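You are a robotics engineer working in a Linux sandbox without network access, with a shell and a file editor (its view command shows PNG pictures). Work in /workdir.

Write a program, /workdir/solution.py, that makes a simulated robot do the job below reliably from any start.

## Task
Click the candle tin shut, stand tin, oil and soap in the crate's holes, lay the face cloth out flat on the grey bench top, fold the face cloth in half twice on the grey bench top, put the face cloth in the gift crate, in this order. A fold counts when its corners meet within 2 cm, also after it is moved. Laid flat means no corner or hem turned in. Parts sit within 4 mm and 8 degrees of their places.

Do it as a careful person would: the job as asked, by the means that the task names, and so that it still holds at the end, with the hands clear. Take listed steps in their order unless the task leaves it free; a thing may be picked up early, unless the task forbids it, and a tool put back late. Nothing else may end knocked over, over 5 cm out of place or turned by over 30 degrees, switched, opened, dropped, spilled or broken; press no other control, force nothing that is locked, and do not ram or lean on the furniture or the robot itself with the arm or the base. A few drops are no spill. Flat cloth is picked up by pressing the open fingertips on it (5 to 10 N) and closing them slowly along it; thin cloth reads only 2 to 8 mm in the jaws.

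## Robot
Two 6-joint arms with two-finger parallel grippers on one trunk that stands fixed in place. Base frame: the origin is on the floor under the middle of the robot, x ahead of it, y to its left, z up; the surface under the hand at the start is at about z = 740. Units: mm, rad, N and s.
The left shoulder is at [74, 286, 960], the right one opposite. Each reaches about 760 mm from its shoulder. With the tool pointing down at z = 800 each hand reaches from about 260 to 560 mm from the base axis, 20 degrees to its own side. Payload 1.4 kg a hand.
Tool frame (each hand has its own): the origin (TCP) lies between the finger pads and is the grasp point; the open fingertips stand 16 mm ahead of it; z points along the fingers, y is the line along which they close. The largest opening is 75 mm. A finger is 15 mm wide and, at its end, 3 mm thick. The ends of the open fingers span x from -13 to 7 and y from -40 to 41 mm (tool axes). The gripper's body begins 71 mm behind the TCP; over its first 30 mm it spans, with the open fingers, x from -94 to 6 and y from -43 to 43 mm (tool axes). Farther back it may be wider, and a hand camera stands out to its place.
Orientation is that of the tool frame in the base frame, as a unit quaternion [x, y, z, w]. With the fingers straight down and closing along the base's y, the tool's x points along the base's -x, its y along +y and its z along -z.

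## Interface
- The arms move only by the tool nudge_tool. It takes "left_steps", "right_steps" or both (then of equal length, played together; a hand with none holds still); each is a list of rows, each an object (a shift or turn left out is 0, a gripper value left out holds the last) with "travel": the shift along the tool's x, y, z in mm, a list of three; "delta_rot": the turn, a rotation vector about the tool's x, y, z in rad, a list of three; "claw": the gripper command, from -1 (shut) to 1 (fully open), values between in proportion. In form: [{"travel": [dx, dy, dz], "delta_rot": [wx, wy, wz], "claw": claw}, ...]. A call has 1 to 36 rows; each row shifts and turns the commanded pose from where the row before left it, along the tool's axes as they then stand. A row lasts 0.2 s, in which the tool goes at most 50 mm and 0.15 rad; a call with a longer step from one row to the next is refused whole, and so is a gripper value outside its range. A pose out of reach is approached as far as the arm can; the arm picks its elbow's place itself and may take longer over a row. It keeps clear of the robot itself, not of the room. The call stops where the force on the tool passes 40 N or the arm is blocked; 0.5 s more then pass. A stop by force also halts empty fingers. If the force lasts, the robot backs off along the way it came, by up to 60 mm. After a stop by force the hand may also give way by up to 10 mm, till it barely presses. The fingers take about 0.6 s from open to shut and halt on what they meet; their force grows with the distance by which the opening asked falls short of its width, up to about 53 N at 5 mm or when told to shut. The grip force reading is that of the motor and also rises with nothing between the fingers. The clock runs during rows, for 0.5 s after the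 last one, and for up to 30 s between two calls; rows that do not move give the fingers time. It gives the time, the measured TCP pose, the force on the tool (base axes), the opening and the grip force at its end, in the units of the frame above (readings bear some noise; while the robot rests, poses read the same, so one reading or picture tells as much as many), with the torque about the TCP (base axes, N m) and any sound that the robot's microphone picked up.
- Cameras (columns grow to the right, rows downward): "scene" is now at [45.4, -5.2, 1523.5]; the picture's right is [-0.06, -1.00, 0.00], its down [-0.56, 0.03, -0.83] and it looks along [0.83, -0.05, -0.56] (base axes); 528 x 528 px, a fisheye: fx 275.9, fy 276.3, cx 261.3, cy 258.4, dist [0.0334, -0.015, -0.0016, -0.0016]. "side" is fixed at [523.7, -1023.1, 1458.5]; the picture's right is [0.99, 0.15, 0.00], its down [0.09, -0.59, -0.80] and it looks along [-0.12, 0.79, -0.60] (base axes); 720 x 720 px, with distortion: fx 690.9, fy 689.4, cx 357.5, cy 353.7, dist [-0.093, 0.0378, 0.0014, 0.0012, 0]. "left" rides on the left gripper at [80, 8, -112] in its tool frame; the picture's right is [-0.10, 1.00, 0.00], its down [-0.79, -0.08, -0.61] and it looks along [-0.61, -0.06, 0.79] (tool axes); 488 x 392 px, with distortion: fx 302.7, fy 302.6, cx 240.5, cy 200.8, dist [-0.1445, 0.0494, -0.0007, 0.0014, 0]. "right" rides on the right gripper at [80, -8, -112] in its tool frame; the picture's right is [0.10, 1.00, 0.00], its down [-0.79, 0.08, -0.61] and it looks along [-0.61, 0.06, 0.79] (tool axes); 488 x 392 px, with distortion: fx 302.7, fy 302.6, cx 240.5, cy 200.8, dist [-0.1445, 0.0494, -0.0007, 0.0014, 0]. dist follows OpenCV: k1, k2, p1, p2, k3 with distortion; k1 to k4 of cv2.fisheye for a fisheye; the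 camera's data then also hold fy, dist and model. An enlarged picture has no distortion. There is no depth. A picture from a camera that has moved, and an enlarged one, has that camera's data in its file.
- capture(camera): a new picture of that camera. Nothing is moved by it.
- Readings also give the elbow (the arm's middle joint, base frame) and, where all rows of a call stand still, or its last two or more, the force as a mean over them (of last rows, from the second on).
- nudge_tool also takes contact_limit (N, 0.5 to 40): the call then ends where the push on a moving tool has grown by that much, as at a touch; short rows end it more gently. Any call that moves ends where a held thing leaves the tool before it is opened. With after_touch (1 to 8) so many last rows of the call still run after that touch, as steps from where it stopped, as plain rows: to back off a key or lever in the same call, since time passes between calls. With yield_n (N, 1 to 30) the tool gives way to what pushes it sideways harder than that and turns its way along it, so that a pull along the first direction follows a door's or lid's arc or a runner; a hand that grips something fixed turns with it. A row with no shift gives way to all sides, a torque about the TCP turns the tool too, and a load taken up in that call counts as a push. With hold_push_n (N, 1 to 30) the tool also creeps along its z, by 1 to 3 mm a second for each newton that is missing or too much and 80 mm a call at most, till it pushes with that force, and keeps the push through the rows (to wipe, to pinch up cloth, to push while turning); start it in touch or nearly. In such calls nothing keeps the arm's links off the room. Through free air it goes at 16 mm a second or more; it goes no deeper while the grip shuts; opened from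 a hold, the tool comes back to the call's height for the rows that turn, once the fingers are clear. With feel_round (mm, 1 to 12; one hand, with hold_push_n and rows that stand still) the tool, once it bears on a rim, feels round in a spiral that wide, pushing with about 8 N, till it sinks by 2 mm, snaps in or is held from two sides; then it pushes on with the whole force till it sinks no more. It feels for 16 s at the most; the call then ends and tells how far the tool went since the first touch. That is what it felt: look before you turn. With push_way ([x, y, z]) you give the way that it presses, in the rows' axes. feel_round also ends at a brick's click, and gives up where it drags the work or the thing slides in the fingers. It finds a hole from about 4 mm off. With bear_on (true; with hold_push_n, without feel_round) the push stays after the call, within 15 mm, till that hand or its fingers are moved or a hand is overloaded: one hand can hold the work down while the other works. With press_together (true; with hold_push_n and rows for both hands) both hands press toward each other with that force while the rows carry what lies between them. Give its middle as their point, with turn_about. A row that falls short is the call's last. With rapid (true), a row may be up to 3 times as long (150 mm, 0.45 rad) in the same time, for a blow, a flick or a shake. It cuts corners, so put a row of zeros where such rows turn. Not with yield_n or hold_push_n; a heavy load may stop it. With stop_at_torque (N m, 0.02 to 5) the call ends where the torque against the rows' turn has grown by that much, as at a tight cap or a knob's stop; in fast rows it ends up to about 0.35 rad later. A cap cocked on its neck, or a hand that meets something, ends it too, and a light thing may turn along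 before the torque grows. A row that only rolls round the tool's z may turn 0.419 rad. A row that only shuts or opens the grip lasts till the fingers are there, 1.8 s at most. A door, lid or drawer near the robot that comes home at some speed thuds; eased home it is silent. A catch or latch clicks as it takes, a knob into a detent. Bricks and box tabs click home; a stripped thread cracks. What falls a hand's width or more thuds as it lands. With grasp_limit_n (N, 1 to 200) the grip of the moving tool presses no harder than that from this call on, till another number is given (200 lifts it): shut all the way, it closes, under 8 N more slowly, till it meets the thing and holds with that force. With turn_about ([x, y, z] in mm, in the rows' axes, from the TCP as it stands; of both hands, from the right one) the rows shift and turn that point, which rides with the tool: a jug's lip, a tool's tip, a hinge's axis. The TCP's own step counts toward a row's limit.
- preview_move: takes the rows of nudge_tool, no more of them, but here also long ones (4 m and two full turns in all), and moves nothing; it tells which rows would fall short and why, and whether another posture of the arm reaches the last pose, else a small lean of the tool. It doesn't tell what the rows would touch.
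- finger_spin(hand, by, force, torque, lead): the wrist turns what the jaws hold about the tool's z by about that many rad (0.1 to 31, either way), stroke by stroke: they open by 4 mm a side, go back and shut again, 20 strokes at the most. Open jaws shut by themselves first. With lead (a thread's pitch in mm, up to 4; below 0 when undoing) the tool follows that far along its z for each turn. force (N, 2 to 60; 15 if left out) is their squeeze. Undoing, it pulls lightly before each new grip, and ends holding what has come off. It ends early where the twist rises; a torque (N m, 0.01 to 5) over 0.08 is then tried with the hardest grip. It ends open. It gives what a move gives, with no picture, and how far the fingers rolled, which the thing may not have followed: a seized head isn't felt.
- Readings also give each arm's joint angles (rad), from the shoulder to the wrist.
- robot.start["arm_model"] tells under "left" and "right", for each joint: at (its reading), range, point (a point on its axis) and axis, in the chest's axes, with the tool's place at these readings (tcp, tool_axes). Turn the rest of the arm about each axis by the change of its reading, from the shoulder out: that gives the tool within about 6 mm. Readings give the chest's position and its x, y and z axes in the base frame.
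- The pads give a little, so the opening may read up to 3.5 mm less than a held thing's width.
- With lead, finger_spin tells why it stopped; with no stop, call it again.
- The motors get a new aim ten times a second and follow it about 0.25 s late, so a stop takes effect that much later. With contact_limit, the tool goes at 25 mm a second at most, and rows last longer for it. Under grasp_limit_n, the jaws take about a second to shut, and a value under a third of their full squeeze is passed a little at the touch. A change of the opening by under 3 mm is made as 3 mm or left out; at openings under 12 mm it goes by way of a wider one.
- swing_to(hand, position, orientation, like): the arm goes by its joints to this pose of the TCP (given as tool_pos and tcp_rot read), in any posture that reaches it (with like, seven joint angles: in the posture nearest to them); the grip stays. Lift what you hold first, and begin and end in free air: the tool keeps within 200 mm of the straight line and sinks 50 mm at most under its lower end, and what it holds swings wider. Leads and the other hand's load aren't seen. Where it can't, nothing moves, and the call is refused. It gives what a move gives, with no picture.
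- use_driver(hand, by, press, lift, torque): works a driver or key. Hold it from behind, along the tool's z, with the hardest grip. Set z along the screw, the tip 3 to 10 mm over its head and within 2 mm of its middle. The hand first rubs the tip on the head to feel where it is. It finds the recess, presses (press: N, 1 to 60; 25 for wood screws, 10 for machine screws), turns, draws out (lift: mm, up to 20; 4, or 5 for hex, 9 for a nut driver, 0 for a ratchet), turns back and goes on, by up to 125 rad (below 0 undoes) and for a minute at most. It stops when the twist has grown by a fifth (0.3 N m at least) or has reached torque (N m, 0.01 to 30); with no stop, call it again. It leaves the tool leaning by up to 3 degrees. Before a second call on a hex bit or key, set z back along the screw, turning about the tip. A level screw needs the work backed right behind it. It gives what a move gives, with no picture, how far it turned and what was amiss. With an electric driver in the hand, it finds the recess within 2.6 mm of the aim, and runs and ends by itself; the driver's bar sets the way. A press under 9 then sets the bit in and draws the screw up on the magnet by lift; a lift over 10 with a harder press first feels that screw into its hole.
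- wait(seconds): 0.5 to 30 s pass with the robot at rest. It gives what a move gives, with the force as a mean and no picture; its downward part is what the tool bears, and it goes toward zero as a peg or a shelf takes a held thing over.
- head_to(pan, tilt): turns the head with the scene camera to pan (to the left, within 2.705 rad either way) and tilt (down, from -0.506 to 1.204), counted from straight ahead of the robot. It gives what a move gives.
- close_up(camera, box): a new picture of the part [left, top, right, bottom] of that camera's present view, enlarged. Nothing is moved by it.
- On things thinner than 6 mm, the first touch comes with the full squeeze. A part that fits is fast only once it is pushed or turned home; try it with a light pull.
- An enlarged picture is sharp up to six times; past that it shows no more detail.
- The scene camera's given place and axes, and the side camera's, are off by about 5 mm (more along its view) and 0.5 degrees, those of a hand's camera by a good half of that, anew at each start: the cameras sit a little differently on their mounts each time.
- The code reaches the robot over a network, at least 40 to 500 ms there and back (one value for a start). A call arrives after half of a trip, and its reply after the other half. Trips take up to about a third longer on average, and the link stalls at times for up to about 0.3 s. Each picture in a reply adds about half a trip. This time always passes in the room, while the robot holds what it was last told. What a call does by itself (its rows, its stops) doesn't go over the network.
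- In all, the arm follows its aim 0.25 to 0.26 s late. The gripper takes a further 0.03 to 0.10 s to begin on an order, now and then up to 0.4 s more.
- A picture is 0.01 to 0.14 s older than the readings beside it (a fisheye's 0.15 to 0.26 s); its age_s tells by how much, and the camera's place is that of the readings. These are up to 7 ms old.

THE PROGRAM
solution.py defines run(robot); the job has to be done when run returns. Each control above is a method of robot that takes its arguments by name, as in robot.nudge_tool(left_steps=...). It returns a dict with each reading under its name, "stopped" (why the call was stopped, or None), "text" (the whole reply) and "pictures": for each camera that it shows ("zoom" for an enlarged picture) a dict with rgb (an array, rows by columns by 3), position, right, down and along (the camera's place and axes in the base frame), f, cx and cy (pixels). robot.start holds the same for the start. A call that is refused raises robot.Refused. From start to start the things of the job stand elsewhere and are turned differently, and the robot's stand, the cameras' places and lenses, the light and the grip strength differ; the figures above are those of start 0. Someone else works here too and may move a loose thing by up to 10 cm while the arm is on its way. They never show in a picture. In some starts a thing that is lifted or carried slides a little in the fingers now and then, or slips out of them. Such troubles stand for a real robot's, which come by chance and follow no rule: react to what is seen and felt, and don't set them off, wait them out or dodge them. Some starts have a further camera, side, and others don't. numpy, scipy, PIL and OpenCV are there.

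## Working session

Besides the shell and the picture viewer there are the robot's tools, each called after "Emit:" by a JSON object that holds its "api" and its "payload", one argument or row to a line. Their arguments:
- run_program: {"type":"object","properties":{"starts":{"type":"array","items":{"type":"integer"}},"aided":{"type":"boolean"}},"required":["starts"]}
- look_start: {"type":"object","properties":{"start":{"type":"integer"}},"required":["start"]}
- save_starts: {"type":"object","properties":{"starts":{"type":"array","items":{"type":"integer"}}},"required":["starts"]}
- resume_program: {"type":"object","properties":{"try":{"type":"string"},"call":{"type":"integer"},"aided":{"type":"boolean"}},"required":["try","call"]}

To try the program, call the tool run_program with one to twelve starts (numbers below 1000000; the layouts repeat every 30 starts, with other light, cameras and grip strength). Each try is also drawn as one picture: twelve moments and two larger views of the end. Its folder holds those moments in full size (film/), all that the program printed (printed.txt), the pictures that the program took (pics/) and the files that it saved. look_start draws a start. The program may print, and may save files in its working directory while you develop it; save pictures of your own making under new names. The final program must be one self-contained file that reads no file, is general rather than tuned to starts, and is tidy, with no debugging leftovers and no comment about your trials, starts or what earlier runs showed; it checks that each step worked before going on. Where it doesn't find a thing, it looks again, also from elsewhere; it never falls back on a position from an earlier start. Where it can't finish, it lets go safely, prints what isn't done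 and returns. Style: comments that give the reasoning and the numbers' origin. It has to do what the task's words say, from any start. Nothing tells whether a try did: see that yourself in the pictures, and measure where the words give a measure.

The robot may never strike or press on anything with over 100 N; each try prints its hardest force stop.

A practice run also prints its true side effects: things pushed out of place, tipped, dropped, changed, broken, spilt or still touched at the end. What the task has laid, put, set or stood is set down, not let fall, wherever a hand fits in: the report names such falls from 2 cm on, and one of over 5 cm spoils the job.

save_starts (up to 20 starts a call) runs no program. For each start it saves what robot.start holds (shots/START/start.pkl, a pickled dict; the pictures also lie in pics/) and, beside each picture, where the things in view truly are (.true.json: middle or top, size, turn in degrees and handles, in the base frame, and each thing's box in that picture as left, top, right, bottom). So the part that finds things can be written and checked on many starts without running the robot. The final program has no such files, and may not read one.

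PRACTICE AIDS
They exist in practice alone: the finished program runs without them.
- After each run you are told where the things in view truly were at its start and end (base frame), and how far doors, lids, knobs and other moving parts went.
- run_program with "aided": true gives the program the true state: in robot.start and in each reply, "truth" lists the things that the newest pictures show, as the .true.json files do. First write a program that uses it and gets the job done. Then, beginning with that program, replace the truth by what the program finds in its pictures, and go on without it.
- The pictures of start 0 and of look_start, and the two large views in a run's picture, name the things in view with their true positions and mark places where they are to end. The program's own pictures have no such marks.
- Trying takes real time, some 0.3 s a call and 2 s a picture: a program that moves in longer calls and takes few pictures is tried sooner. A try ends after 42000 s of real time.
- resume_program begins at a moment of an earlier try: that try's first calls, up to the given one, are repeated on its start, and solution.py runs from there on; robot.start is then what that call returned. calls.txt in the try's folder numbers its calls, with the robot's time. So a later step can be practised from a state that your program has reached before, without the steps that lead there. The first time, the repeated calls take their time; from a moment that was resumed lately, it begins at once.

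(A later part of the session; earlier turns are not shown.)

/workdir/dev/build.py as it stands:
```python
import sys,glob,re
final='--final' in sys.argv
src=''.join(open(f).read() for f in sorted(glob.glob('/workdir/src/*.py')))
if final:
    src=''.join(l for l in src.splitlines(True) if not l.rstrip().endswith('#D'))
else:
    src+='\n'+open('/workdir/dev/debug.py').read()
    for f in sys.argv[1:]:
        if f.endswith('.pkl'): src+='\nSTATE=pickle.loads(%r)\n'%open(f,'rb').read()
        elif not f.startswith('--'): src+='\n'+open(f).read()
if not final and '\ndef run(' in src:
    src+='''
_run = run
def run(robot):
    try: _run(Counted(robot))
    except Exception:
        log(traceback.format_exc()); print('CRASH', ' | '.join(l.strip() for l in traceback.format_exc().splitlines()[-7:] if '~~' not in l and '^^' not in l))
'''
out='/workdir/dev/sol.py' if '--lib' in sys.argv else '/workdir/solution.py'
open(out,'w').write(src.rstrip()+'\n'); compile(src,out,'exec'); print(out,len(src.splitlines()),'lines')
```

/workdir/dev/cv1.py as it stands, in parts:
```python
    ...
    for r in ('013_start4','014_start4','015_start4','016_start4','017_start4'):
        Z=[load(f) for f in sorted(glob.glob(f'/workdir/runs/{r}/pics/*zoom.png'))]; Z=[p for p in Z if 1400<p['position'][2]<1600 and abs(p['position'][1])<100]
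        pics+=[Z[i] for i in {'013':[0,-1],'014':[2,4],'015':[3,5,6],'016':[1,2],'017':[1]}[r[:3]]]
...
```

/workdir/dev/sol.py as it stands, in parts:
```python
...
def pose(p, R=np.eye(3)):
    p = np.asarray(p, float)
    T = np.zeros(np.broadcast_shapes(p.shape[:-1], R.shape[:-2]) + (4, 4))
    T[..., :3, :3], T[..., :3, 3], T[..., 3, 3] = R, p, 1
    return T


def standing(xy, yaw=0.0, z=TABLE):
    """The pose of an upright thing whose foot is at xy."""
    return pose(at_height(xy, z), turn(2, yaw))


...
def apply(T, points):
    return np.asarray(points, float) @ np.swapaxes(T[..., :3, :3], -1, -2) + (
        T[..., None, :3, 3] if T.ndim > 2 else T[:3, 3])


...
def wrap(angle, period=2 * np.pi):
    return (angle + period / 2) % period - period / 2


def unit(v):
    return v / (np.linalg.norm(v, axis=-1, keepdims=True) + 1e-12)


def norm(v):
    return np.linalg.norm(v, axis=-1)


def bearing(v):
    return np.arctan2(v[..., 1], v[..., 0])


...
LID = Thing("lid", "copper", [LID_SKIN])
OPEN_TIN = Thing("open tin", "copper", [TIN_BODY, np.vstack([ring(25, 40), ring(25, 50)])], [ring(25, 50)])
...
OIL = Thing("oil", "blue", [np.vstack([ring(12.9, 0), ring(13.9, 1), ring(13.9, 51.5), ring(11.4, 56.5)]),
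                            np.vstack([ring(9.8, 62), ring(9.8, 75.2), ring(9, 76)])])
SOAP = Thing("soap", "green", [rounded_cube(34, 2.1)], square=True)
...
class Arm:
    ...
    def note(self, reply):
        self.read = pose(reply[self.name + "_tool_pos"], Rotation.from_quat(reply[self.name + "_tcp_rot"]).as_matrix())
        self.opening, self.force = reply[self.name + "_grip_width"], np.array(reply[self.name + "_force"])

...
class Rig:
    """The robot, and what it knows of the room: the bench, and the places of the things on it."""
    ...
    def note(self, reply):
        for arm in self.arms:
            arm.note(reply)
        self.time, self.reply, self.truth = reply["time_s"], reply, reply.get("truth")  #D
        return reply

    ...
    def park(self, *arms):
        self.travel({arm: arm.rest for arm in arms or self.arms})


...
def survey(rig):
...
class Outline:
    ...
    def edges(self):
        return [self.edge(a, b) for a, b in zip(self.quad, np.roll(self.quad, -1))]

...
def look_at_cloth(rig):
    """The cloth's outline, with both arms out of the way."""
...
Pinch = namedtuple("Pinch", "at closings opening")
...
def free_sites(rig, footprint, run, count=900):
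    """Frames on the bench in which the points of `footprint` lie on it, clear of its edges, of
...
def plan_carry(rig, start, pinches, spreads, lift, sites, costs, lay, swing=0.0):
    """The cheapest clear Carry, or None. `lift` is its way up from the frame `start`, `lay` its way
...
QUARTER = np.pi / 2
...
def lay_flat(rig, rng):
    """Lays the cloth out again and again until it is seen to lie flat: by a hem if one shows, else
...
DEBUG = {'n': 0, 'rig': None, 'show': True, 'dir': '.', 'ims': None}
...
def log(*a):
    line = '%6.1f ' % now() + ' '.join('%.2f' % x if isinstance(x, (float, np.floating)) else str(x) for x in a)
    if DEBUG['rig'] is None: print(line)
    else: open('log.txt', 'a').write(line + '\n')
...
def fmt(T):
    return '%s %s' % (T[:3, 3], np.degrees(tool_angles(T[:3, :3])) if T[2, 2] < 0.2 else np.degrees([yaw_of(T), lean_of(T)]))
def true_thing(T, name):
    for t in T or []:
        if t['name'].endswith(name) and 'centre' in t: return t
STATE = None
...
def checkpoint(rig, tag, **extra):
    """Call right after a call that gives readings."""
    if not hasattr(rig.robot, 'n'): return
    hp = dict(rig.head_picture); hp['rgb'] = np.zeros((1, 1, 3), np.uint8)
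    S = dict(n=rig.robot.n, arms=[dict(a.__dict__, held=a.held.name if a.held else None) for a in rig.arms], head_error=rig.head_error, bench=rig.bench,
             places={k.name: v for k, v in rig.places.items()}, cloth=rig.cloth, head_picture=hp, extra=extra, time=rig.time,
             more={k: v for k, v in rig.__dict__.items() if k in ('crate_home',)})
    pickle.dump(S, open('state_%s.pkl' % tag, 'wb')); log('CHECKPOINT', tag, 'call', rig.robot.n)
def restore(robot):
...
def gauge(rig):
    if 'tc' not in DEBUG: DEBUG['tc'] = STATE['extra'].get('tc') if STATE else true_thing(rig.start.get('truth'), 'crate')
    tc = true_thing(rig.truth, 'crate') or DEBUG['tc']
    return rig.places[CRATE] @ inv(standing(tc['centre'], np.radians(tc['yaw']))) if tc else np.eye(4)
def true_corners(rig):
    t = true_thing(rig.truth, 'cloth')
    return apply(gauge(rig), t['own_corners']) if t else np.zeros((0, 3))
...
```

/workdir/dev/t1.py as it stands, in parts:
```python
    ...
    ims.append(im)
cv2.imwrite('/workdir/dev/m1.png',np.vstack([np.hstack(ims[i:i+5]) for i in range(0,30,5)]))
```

```bash
cd /workdir && cat > dev/c6.py <<'E'
def place_items(rig):
    G=gauge(rig)
    for n,th in (('candle tin',OPEN_TIN),('bottle',OIL),('cube',SOAP),('lid',LID)):
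        t=true_thing(rig.start['truth'],n)
        if t: rig.places[th]=G@standing(t['centre'],np.radians(t['yaw']))
def cp(rig,tag): rig.park(); rig.note(rig.robot.wait(seconds=.5)); gauge(rig); checkpoint(rig,tag,tc=DEBUG['tc'])
def arc_mid(e): return e[len(e)//2]
def fold_mid(rig,o,over,off=0):
    sites=free_sites(rig,[(-20,-150),(150,-150),(150,150),(-20,150)],[(200,-150),(200,150)],3000)
    costs=norm(apply(sites,[(70,0,0)])[:,0,:2]-o.centre)/200+1-abs(sites[:,0,0]); b=np.argsort(costs)[:300]; plans=[]
    for k in (0,1):
        P,Q=arc_mid(o.edges[k]),arc_mid(o.edges[k+2]); half=norm(P-Q)/2-16
        for s in (1,-1):
            start=standing((P+Q)/2,bearing(s*(P-Q))+QUARTER)@pose([off,0,0])
            lay=[(190,175),(185,145),(150,105,0,.3*over),(100,62,0,.7*over),(50,34,0,over),(0,18,0,over)]
            plans.append(plan_carry(rig,start,[Pinch((0,y*half),[(0,0)],36.) for y in (1,-1)],[(0,half),(0,-half)],[(0,60),(0,175)],sites[b],costs[b]+(sites[b,0,0]<0),lay))
    return min(filter(None,plans),key=lambda c:c.cost,default=None)
def fold_flip(rig,o,over,short):
    plans=[]; C=o.rim[o.quad]
    for k in range(4):
        a,b,c,d=np.roll(C,-k,0); inset=24; half=norm(b-a)/2-15
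        start=standing((a+b)/2,bearing(b-a)+QUARTER)@pose([inset,0,0]); site=standing((c+d)/2,bearing(c-d)+QUARTER)@pose([-inset-short,0,0])
        w=norm(c-d)/2-15
        plans.append(plan_carry(rig,start,[Pinch((0,y*half),[(0,0)],34.) for y in (1,-1)],[(0,w),(0,-w)],[(15,40),(60,80),(125,100)],site[None],np.zeros(1),[(-60,80,0,-.5*over),(-20,45,0,-over),(0,18,0,-over)]))
    return min(filter(None,plans),key=lambda c:c.cost,default=None)
def strip(o,open_way):
    """corners: open side a0,a1 and nose side n0,n1"""
    k=np.argmax([(arc_mid(e)-o.centre)@open_way for e in o.edges]); C=np.roll(o.rim[o.quad],-k,0); return C[0],C[1],C[3],C[2]
def fold2_flip(rig,o,open_way,f,over,short,opening=54.):
    a0,a1,n0,n1=strip(o,open_way); plans=[]
    for (p,q),(r,s) in (((a0,n0),(a1,n1)),((a1,n1),(a0,n0))):
        way=bearing(r+s-p-q); inset=opening/2+7
        yaw=lambda u:way+wrap(bearing(u)+QUARTER-way,np.pi)
        start=standing(p+f*(q-p),yaw(q-p))@pose([inset,0,0]); site=standing(r+f*norm(q-p)*unit(s-r),yaw(s-r))@pose([-inset-short,0,0])
        plans.append(plan_carry(rig,start,[Pinch((0,0),[(0,0)],opening)],[(0,0)],[(15,45),(55,85),(110,105)],site[None],np.zeros(1),[(-55,85,0,-.5*over),(-20,55,0,-over),(0,32,0,-over)]))
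    return min(filter(None,plans),key=lambda c:c.cost,default=None)
def fold2_mid(rig,o,open_way,f,over):
    a0,a1,n0,n1=strip(o,open_way); plans=[]
    sites=free_sites(rig,[(-20,-90),(160,-90),(160,90),(-20,90)],[(200,-90),(200,90)],3000); costs=norm(apply(sites,[(70,0,0)])[:,0,:2]-o.centre)/200; b=np.argsort(costs)[:300]
    for s in (1,-1):
        start=standing(((1-f)*(a0+a1)+f*(n0+n1))/2,bearing(s*(a1+n1-a0-n0)))
        lay=[(190,175),(185,145),(150,105,0,.3*over),(100,65,0,.7*over),(50,38,0,over),(0,24,0,over)]
        plans.append(plan_carry(rig,start,[Pinch((0,0),[(0,0)],60.)],[(0,0)],[(0,60),(0,175)],sites[b],costs[b],lay))
    return min(filter(None,plans),key=lambda c:c.cost,default=None)
def miss1(rig,site,way):
    C=apply(inv(standing(site[:2,3],bearing(way))),true_corners(rig)); C=C[np.argsort(C[:,1])]; out=[]
    for P in (C[:2],C[2:]): out.append((P[np.argmax(P[:,2])]-P[np.argmin(P[:,2])]).round().astype(int).tolist())
    return out
def miss2(rig,site):
    C=apply(inv(site),true_corners(rig)); C=C[np.argsort(C[:,2])]; C[:,:2]-=C[:,:2].mean(0)
    return C.round().astype(int).tolist(),'SPREAD %.0f'%norm(C[:,None,:2]-C[:,:2]).max()
def run(robot):
    if STATE: rig=restore(robot); rig.note(robot.wait(seconds=.5))
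    else: rig=Rig(robot); survey(rig); place_items(rig); cp(rig,'cal')
    v=int(DEBUG['tc']['centre'][0]+DEBUG['tc']['centre'][1]) if 'tc' in DEBUG else 0; rng=np.random.default_rng(1)
    for n in range(1):
        o=lay_flat(rig,rng); cp(rig,'flat%d'%n)
        if (v+n)%2: c=fold_mid(rig,o,.8); tag='mid'
        else: c=fold_flip(rig,o,0,0); tag='flip'
        c.run(); way=c.site[:2,0]; o=look_at_cloth(rig); log('RES1',tag,fmt(c.site),miss1(rig,c.site,way)); cp(rig,'half%d'%n)
        k=(v//2+n)%3; c=fold2_mid(rig,o,way,.5,.8) if k==2 else fold2_flip(rig,o,way,(.5,.3)[k],.6,0)
        c.run(opening=54) if 0 else c.run(); o=look_at_cloth(rig); log('RES2',k,fmt(c.site),*miss2(rig,c.site)); cp(rig,'quarter%d'%n)
E
python3 dev/build.py dev/c6.py
```

```text
/workdir/solution.py 1612 lines
```

Emit:
{"api": "run_program", "payload": {
  "starts": [3,4,6,7,10,14,20,21],
  "aided": true
}}

```text
start 3: the program ran to its end; ended at 519 s after 213 calls; force stops 0; side effects: none; picture: runs/018_start3/film.png
truly, at the start (base frame, mm): gift crate middle [523.0, -332.0, 760.0], turned 133.0 degrees; copper candle tin middle [259.0, -358.0, 765.0], turned -14.0 degrees; bath oil bottle middle [231.0, -285.0, 778.0], turned 8.0 degrees; soap cube middle [276.0, -484.0, 757.0], turned -59.0 degrees; copper tin lid middle [298.0, -268.0, 746.0], turned -83.0 degrees; face cloth middle [462.0, 2.0, 765.0], its own corners [[470.0, 77.0, 743.0], [416.0, -7.0, 743.0], [492.0, -147.0, 743.0], [484.0, 78.0, 743.0]], 28% lying open; gift crate top [549.0, -360.0, 745.0], turned 133.0 degrees
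truly, at the end (base frame, mm): gift crate middle [523.0, -332.0, 760.0], turned 133.0 degrees; copper candle tin middle [259.0, -358.0, 765.0], turned -14.0 degrees; bath oil bottle middle [231.0, -285.0, 778.0], turned 8.0 degrees; soap cube middle [276.0, -484.0, 757.0], turned -59.0 degrees; copper tin lid middle [298.0, -268.0, 746.0], turned -83.0 degrees; face cloth middle [397.0, 43.0, 752.0], its own corners [[500.0, 2.0, 743.0], [481.0, -15.0, 753.0], [450.0, -32.0, 743.0], [462.0, -25.0, 750.0]], 29% lying open; grey bench top top [473.0, 0.0, 740.0], turned -90.0 degrees; gift crate top [549.0, -360.0, 745.0], turned 133.0 degrees

start 4: the program ran to its end; ended at 922 s after 350 calls; force stops 0; side effects: none; picture: runs/018_start4/film.png
truly, at the start (base frame, mm): gift crate middle [538.0, -335.0, 760.0], turned -97.0 degrees; copper candle tin middle [308.0, -586.0, 765.0], turned -40.0 degrees; bath oil bottle middle [424.0, -564.0, 778.0], turned -118.0 degrees; soap cube middle [344.0, -510.0, 757.0], turned -4.0 degrees; copper tin lid middle [323.0, -432.0, 746.0], turned -112.0 degrees; face cloth middle [376.0, -90.0, 765.0], its own corners [[400.0, -16.0, 743.0], [336.0, -95.0, 743.0], [390.0, -234.0, 743.0], [442.0, -8.0, 743.0]], 28% lying open; grey bench top top [523.0, -150.0, 740.0], turned -90.0 degrees; gift crate top [542.0, -298.0, 745.0], turned -97.0 degrees
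truly, at the end (base frame, mm): gift crate middle [538.0, -335.0, 760.0], turned -97.0 degrees; copper candle tin middle [308.0, -586.0, 765.0], turned -40.0 degrees; bath oil bottle middle [424.0, -564.0, 778.0], turned -118.0 degrees; soap cube middle [344.0, -510.0, 757.0], turned -4.0 degrees; copper tin lid middle [323.0, -432.0, 746.0], turned -112.0 degrees; face cloth middle [459.0, 12.0, 754.0], its own corners [[538.0, -35.0, 743.0], [555.0, -18.0, 743.0], [563.0, -8.0, 751.0], [548.0, -8.0, 758.0]], 27% lying open; grey bench top top [523.0, -150.0, 740.0], turned -90.0 degrees; gift crate top [542.0, -298.0, 745.0], turned -97.0 degrees

start 6: the program ran to its end; ended at 431 s after 179 calls; force stops 0; side effects: none; picture: runs/018_start6/film.png
truly, at the start (base frame, mm): gift crate middle [502.0, -373.0, 760.0], turned -63.0 degrees; copper candle tin middle [253.0, -474.0, 765.0], turned 63.0 degrees; bath oil bottle middle [209.0, -224.0, 778.0], turned 25.0 degrees; soap cube middle [309.0, -264.0, 757.0], turned -178.0 degrees; copper tin lid middle [225.0, -573.0, 746.0], turned 57.0 degrees; face cloth middle [411.0, -59.0, 763.0], its own corners [[415.0, 13.0, 744.0], [354.0, -78.0, 743.0], [445.0, -213.0, 743.0], [439.0, 26.0, 743.0]], 31% lying open; grey bench top top [423.0, -100.0, 740.0], turned -90.0 degrees; gift crate top [484.0, -339.0, 745.0], turned -63.0 degrees
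truly, at the end (base frame, mm): gift crate middle [502.0, -373.0, 760.0], turned -63.0 degrees; copper candle tin middle [253.0, -474.0, 765.0], turned 63.0 degrees; bath oil bottle middle [209.0, -224.0, 778.0], turned 25.0 degrees; soap cube middle [309.0, -264.0, 757.0], turned -178.0 degrees; copper tin lid middle [225.0, -573.0, 746.0], turned 57.0 degrees; face cloth middle [450.0, 75.0, 752.0], its own corners [[530.0, 140.0, 748.0], [520.0, 158.0, 743.0], [524.0, 120.0, 749.0], [529.0, 115.0, 744.0]], 29% lying open; grey bench top top [423.0, -100.0, 740.0], turned -90.0 degrees; gift crate top [484.0, -339.0, 745.0], turned -63.0 degrees

start 7: the program ran to its end; ended at 273 s after 123 calls; force stops 0; side effects: none; picture: runs/018_start7/film.png
truly, at the start (base frame, mm): gift crate middle [533.0, -356.0, 760.0], turned 69.0 degrees; copper candle tin middle [323.0, -200.0, 765.0], turned 147.0 degrees; bath oil bottle middle [333.0, -486.0, 778.0], turned -28.0 degrees; soap cube middle [255.0, -48.0, 757.0], turned 169.0 degrees; copper tin lid middle [304.0, -363.0, 746.0], turned 137.0 degrees; face cloth middle [451.0, 33.0, 763.0], its own corners [[473.0, 97.0, 743.0], [397.0, 36.0, 743.0], [422.0, -125.0, 743.0], [535.0, 110.0, 743.0]], 31% lying open; grey bench top top [473.0, -50.0, 740.0], turned -90.0 degrees; gift crate top [520.0, -392.0, 745.0], turned 69.0 degrees
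truly, at the end (base frame, mm): gift crate middle [533.0, -356.0, 760.0], turned 69.0 degrees; copper candle tin middle [323.0, -200.0, 765.0], turned 147.0 degrees; bath oil bottle middle [333.0, -486.0, 778.0], turned -28.0 degrees; soap cube middle [255.0, -48.0, 757.0], turned 169.0 degrees; copper tin lid middle [304.0, -363.0, 746.0], turned 137.0 degrees; face cloth middle [453.0, 159.0, 753.0], its own corners [[518.0, 230.0, 743.0], [516.0, 230.0, 762.0], [501.0, 255.0, 743.0], [510.0, 223.0, 748.0]], 28% lying open; grey bench top top [473.0, -50.0, 740.0], turned -90.0 degrees; gift crate top [520.0, -392.0, 745.0], turned 69.0 degrees

start 10: the program ran to its end; ended at 204 s after 99 calls; force stops 0; side effects: face cloth is still touched; picture: runs/018_start10/film.png
truly, at the start (base frame, mm): gift crate middle [518.0, -389.0, 760.0], turned 179.0 degrees; copper candle tin middle [330.0, -218.0, 765.0], turned -5.0 degrees; bath oil bottle middle [315.0, -565.0, 778.0], turned 113.0 degrees; soap cube middle [339.0, -643.0, 757.0], turned -14.0 degrees; copper tin lid middle [299.0, -423.0, 746.0], turned -106.0 degrees; face cloth middle [427.0, -59.0, 764.0], its own corners [[431.0, 8.0, 743.0], [377.0, -70.0, 744.0], [451.0, -212.0, 743.0], [446.0, 16.0, 743.0]], 30% lying open; grey bench top top [473.0, -150.0, 740.0], turned -90.0 degrees; gift crate top [556.0, -390.0, 745.0], turned 179.0 degrees
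truly, at the end (base frame, mm): gift crate middle [518.0, -389.0, 760.0], turned 179.0 degrees; copper candle tin middle [330.0, -218.0, 765.0], turned -5.0 degrees; bath oil bottle middle [315.0, -565.0, 778.0], turned 113.0 degrees; soap cube middle [339.0, -643.0, 757.0], turned -14.0 degrees; copper tin lid middle [299.0, -423.0, 746.0], turned -106.0 degrees; face cloth middle [381.0, 11.0, 745.0], its own corners [[231.0, 149.0, 743.0], [527.0, 136.0, 743.0], [510.0, -118.0, 746.0], [265.0, -129.0, 755.0]], 85% lying open; grey bench top top [473.0, -150.0, 740.0], turned -90.0 degrees; gift crate top [556.0, -390.0, 745.0], turned 179.0 degrees
CRASH File "solution.py", line 857, in travel | batches = [{arm: self.timed(arm, self.route(arm, T, width[arm]), 0, step)} for arm, T in goals.items()] | File "solution.py", line 833, in route | raise Trouble(f"no clear way for the {arm.name} arm") | <run_path>.Trouble: no clear way for the left arm

start 14: the program ran to its end; ended at 453 s after 190 calls; force stops 0; side effects: face cloth is still touched; picture: runs/018_start14/film.png
truly, at the start (base frame, mm): gift crate middle [546.0, -365.0, 760.0], turned 52.0 degrees; copper candle tin middle [310.0, -464.0, 765.0], turned 99.0 degrees; bath oil bottle middle [235.0, -594.0, 778.0], turned 110.0 degrees; soap cube middle [306.0, -574.0, 757.0], turned -134.0 degrees; copper tin lid middle [318.0, -333.0, 746.0], turned -77.0 degrees; face cloth middle [452.0, -7.0, 765.0], its own corners [[478.0, 68.0, 743.0], [410.0, -12.0, 743.0], [465.0, -144.0, 743.0], [528.0, 73.0, 744.0]], 28% lying open; grey bench top top [473.0, -100.0, 740.0], turned -90.0 degrees; gift crate top [523.0, -395.0, 745.0], turned 52.0 degrees
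truly, at the end (base frame, mm): gift crate middle [546.0, -365.0, 760.0], turned 52.0 degrees; copper candle tin middle [310.0, -464.0, 765.0], turned 99.0 degrees; bath oil bottle middle [235.0, -594.0, 778.0], turned 110.0 degrees; soap cube middle [306.0, -574.0, 757.0], turned -134.0 degrees; copper tin lid middle [318.0, -333.0, 746.0], turned -77.0 degrees; face cloth middle [517.0, 50.0, 751.0], its own corners [[392.0, 121.0, 765.0], [617.0, 129.0, 743.0], [555.0, -151.0, 745.0], [604.0, 110.0, 749.0]], 44% lying open; grey bench top top [473.0, -100.0, 740.0], turned -90.0 degrees; gift crate top [523.0, -395.0, 745.0], turned 52.0 degrees
CRASH File "solution.py", line 857, in travel | batches = [{arm: self.timed(arm, self.route(arm, T, width[arm]), 0, step)} for arm, T in goals.items()] | File "solution.py", line 833, in route | raise Trouble(f"no clear way for the {arm.name} arm") | <run_path>.Trouble: no clear way for the left arm

start 20: the program ran to its end; ended at 1068 s after 411 calls; force stops 0; side effects: none; picture: runs/018_start20/film.png
truly, at the start (base frame, mm): gift crate middle [568.0, -362.0, 760.0], turned 131.0 degrees; copper candle tin middle [314.0, -232.0, 765.0], turned 158.0 degrees; bath oil bottle middle [325.0, -374.0, 778.0], turned -140.0 degrees; soap cube middle [297.0, -540.0, 757.0], turned -130.0 degrees; copper tin lid middle [323.0, -452.0, 746.0], turned 64.0 degrees; face cloth middle [496.0, 10.0, 766.0], its own corners [[549.0, 57.0, 743.0], [449.0, 21.0, 743.0], [423.0, -127.0, 743.0], [559.0, 56.0, 743.0]], 27% lying open; grey bench top top [523.0, -100.0, 740.0], turned -90.0 degrees; gift crate top [593.0, -390.0, 745.0], turned 131.0 degrees
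truly, at the end (base frame, mm): gift crate middle [568.0, -362.0, 760.0], turned 131.0 degrees; copper candle tin middle [314.0, -232.0, 765.0], turned 158.0 degrees; bath oil bottle middle [325.0, -374.0, 778.0], turned -140.0 degrees; soap cube middle [297.0, -540.0, 757.0], turned -130.0 degrees; copper tin lid middle [323.0, -452.0, 746.0], turned 64.0 degrees; face cloth middle [427.0, -1.0, 744.0], its own corners [[284.0, -137.0, 753.0], [569.0, -149.0, 747.0], [573.0, 144.0, 743.0], [274.0, 138.0, 745.0]], 95% lying open; grey bench top top [523.0, -100.0, 740.0], turned -90.0 degrees; gift crate top [593.0, -390.0, 745.0], turned 131.0 degrees
CRASH try: _run(Counted(robot)) | File "solution.py", line 1601, in run | o=lay_flat(rig,rng); cp(rig,'flat%d'%n) | File "solution.py", line 1458, in lay_flat | raise Trouble("the cloth would not lie flat") | <run_path>.Trouble: the cloth would not lie flat

start 21: the program ran to its end; ended at 922 s after 308 calls; force stops 0; side effects: none; picture: runs/018_start21/film.png
truly, at the start (base frame, mm): gift crate middle [603.0, -408.0, 760.0], turned 171.0 degrees; copper candle tin middle [376.0, -200.0, 765.0], turned -94.0 degrees; bath oil bottle middle [371.0, -401.0, 778.0], turned -58.0 degrees; soap cube middle [348.0, -471.0, 757.0], turned 63.0 degrees; copper tin lid middle [379.0, -551.0, 746.0], turned 34.0 degrees; face cloth middle [527.0, 16.0, 765.0], its own corners [[554.0, 78.0, 743.0], [475.0, 19.0, 743.0], [495.0, -139.0, 743.0], [571.0, 83.0, 743.0]], 29% lying open; grey bench top top [573.0, -50.0, 740.0], turned -90.0 degrees; gift crate top [640.0, -414.0, 745.0], turned 171.0 degrees
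truly, at the end (base frame, mm): gift crate middle [603.0, -408.0, 760.0], turned 171.0 degrees; copper candle tin middle [376.0, -200.0, 765.0], turned -94.0 degrees; bath oil bottle middle [371.0, -401.0, 778.0], turned -58.0 degrees; soap cube middle [348.0, -471.0, 757.0], turned 63.0 degrees; copper tin lid middle [379.0, -551.0, 746.0], turned 34.0 degrees; face cloth middle [491.0, -15.0, 749.0], its own corners [[453.0, 104.0, 743.0], [538.0, 72.0, 743.0], [569.0, -198.0, 746.0], [616.0, 24.0, 745.0]], 49% lying open; grey bench top top [573.0, -50.0, 740.0], turned -90.0 degrees; gift crate top [640.0, -414.0, 745.0], turned 171.0 degrees
CRASH try: _run(Counted(robot)) | File "solution.py", line 1601, in run | o=lay_flat(rig,rng); cp(rig,'flat%d'%n) | File "solution.py", line 1458, in lay_flat | raise Trouble("the cloth would not lie flat") | <run_path>.Trouble: the cloth would not lie flat
```

```bash
cd /workdir && grep -h RES runs/018_*/log.txt | cut -c1-200; cat > dev/cm.py <<'E'
# one row of cloth pictures a run: cm.py run [first:last] [size]
import sys,glob,cv2,numpy as np
a=sys.argv[1:]; sl=a[1] if len(a)>1 else ':'; size=int(a[2]) if len(a)>2 else 195; n=1560//size; rows=[]
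for d in sorted(sum([glob.glob(f'/workdir/runs/{r}') for r in a[0].split(',')],[])):
    F=eval('sorted(glob.glob(d+"/dbg/*cloth.jpg"))[%s]'%sl); ims=[cv2.resize(cv2.imread(f),(size,size),interpolation=cv2.INTER_AREA) for f in F]
    if not ims: continue
    cv2.putText(ims[0],d.split('start')[-1],(3,16),0,.6,(0,255,255),2)
    ims+=[0*ims[0]]*(-len(ims)%n); rows+=[np.hstack(ims[i:i+n]) for i in range(0,len(ims),n)]
cv2.imwrite('/workdir/dev/m1.png',np.vstack(rows))
E
python3 dev/cm.py '018_*' :8
```

```text
 477.9 RES1 mid [349.3  51.7 740. ] [-8.3  0. ] [[-13, -14, 8], [6, -11, 7]]
 517.0 RES2 2 [341.5  31.7 740. ] [6.6 0. ] [[29, 16, 3], [-25, -12, 3], [-12, -6, 10], [8, 2, 13]] SPREAD 60
 881.3 RES1 mid [399.4  32.4 740. ] [-11.   0.] [[-7, -1, 9], [-15, -1, 4]]
 919.5 RES2 2 [407.3 -16.6 740. ] [31.  0.] [[3, -3, 3], [-20, -9, 3], [15, 2, 11], [2, 9, 18]] SPREAD 37
 396.9 RES1 mid [367.2  -0.6 740. ] [-8.8  0. ] [[-13, 5, 4], [-7, 4, 11]]
 429.3 RES2 1 [484.9 104.8 740. ] [84.4  0. ] [[24, 8, 3], [-18, -5, 4], [7, -4, 8], [-13, 0, 9]] SPREAD 44
 231.5 RES1 mid [392.9  79.9 740. ] [5.3 0. ] [[-7, -6, 5], [-10, -6, 7]]
 269.7 RES2 1 [473.1 199.8 740. ] [97.9  0. ] [[-5, -6, 3], [22, 7, 3], [-11, 3, 8], [-5, -4, 22]] SPREAD 33
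```

View /workdir/dev/m1.png

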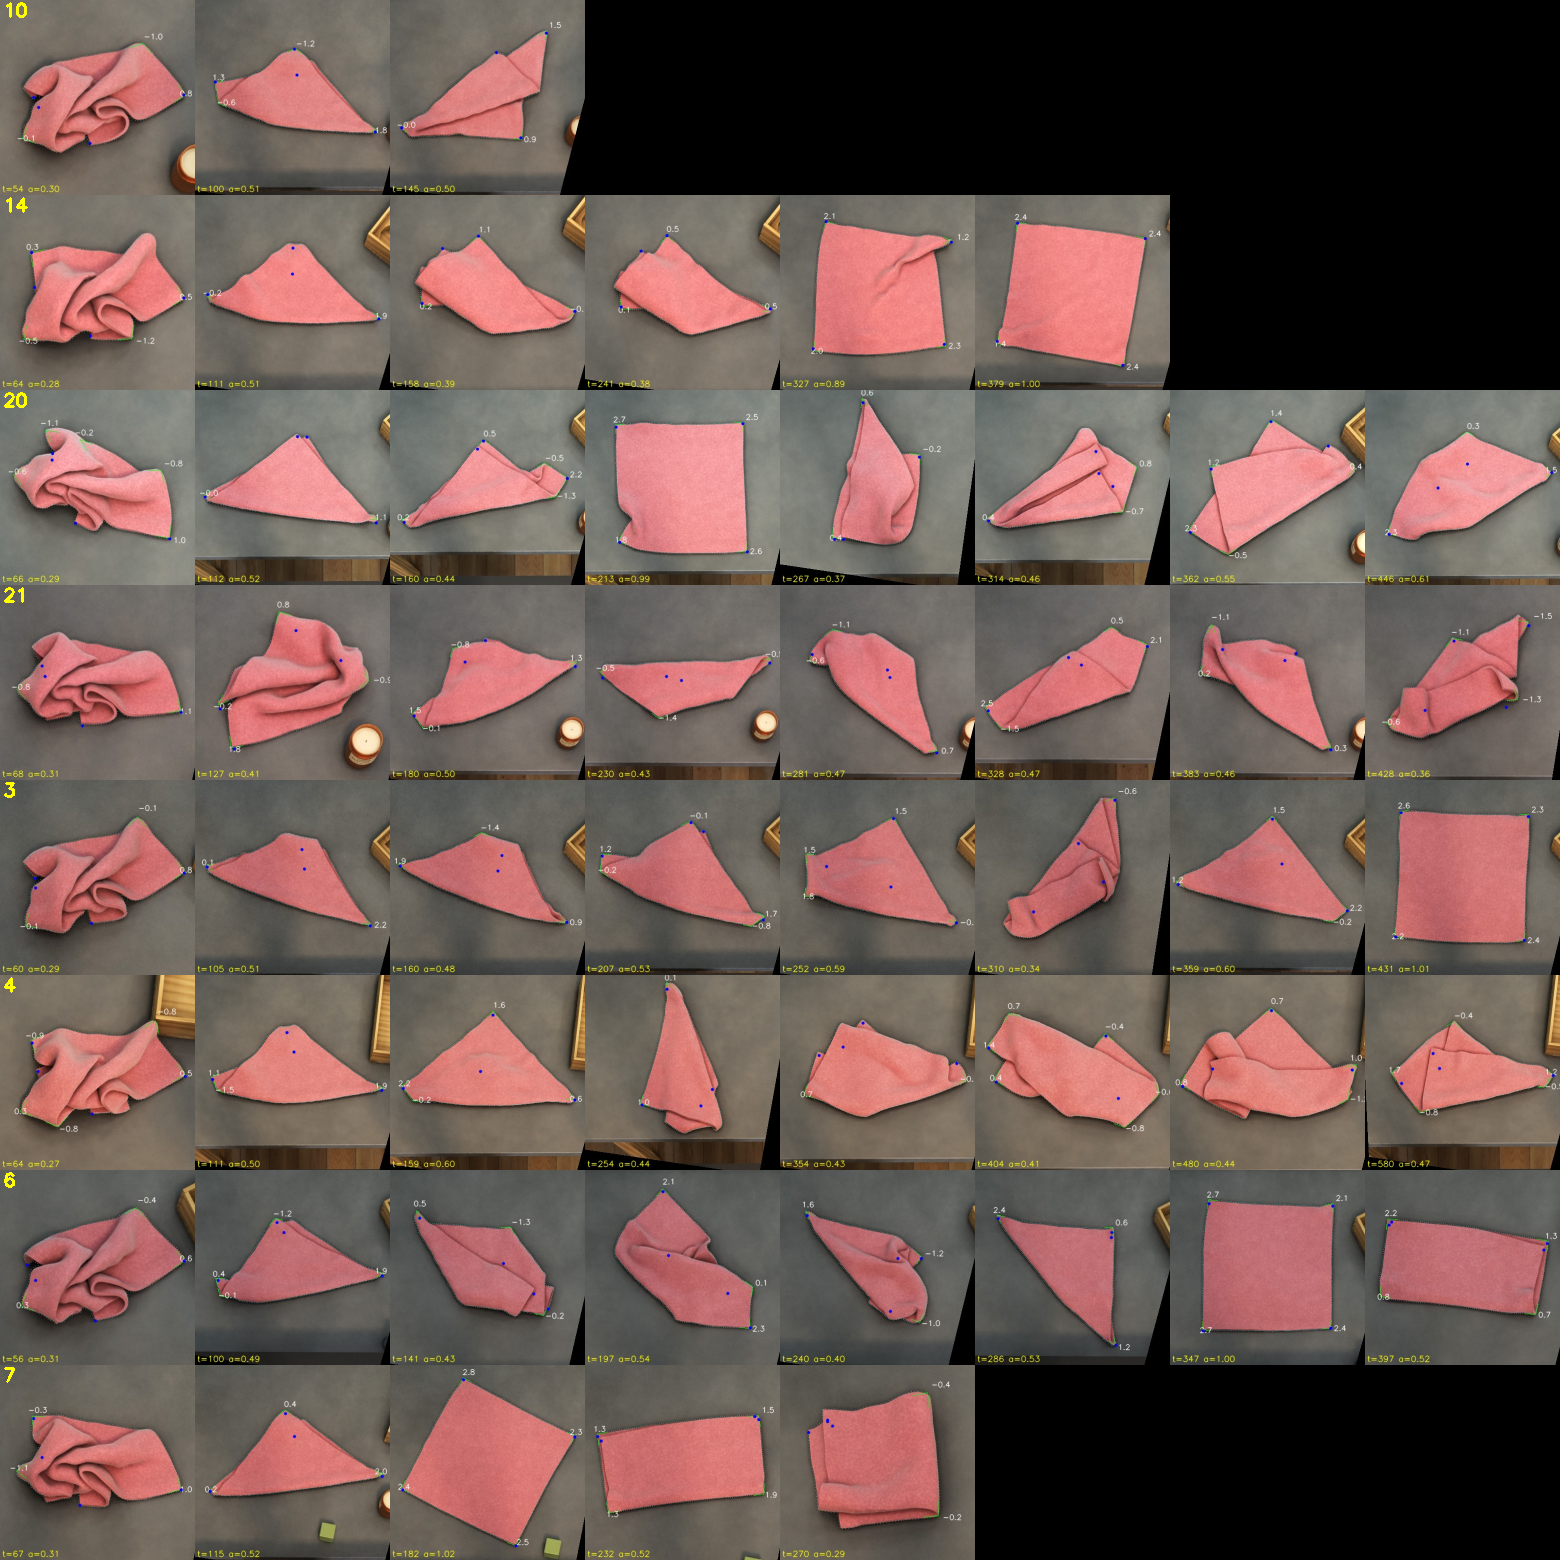

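```bash
cd /workdir && wc -l src/*.py dev/*.py
```

```text
   245 src/10_geometry.py
    92 src/15_things.py
   281 src/20_camera.py
   253 src/30_robot.py
   181 src/40_survey.py
   122 src/55_cloth_sight.py
   172 src/60_cloth_moves.py
   112 src/65_cloth_work.py
    84 dev/base0.py
    20 dev/build.py
   119 dev/c0.py
    11 dev/c1.py
    22 dev/c2.py
    14 dev/c3.py
     9 dev/c4.py
     7 dev/c5.py
    62 dev/c6.py
     9 dev/cm.py
    26 dev/cv1.py
    84 dev/debug.py
     9 dev/dm.py
    23 dev/e1.py
    30 dev/e2.py
     8 dev/e3.py
    16 dev/e4.py
    83 dev/fit0.py
    18 dev/fit1.py
    27 dev/fit2.py
    43 dev/kin0.py
    29 dev/layouts.py
    11 dev/mock.py
     9 dev/mont.py
    44 dev/shape.py
  1543 dev/sol.py
    11 dev/summ.py
    21 dev/t1.py
     7 dev/t_ik.py
    11 dev/util.py
  3868 total
```

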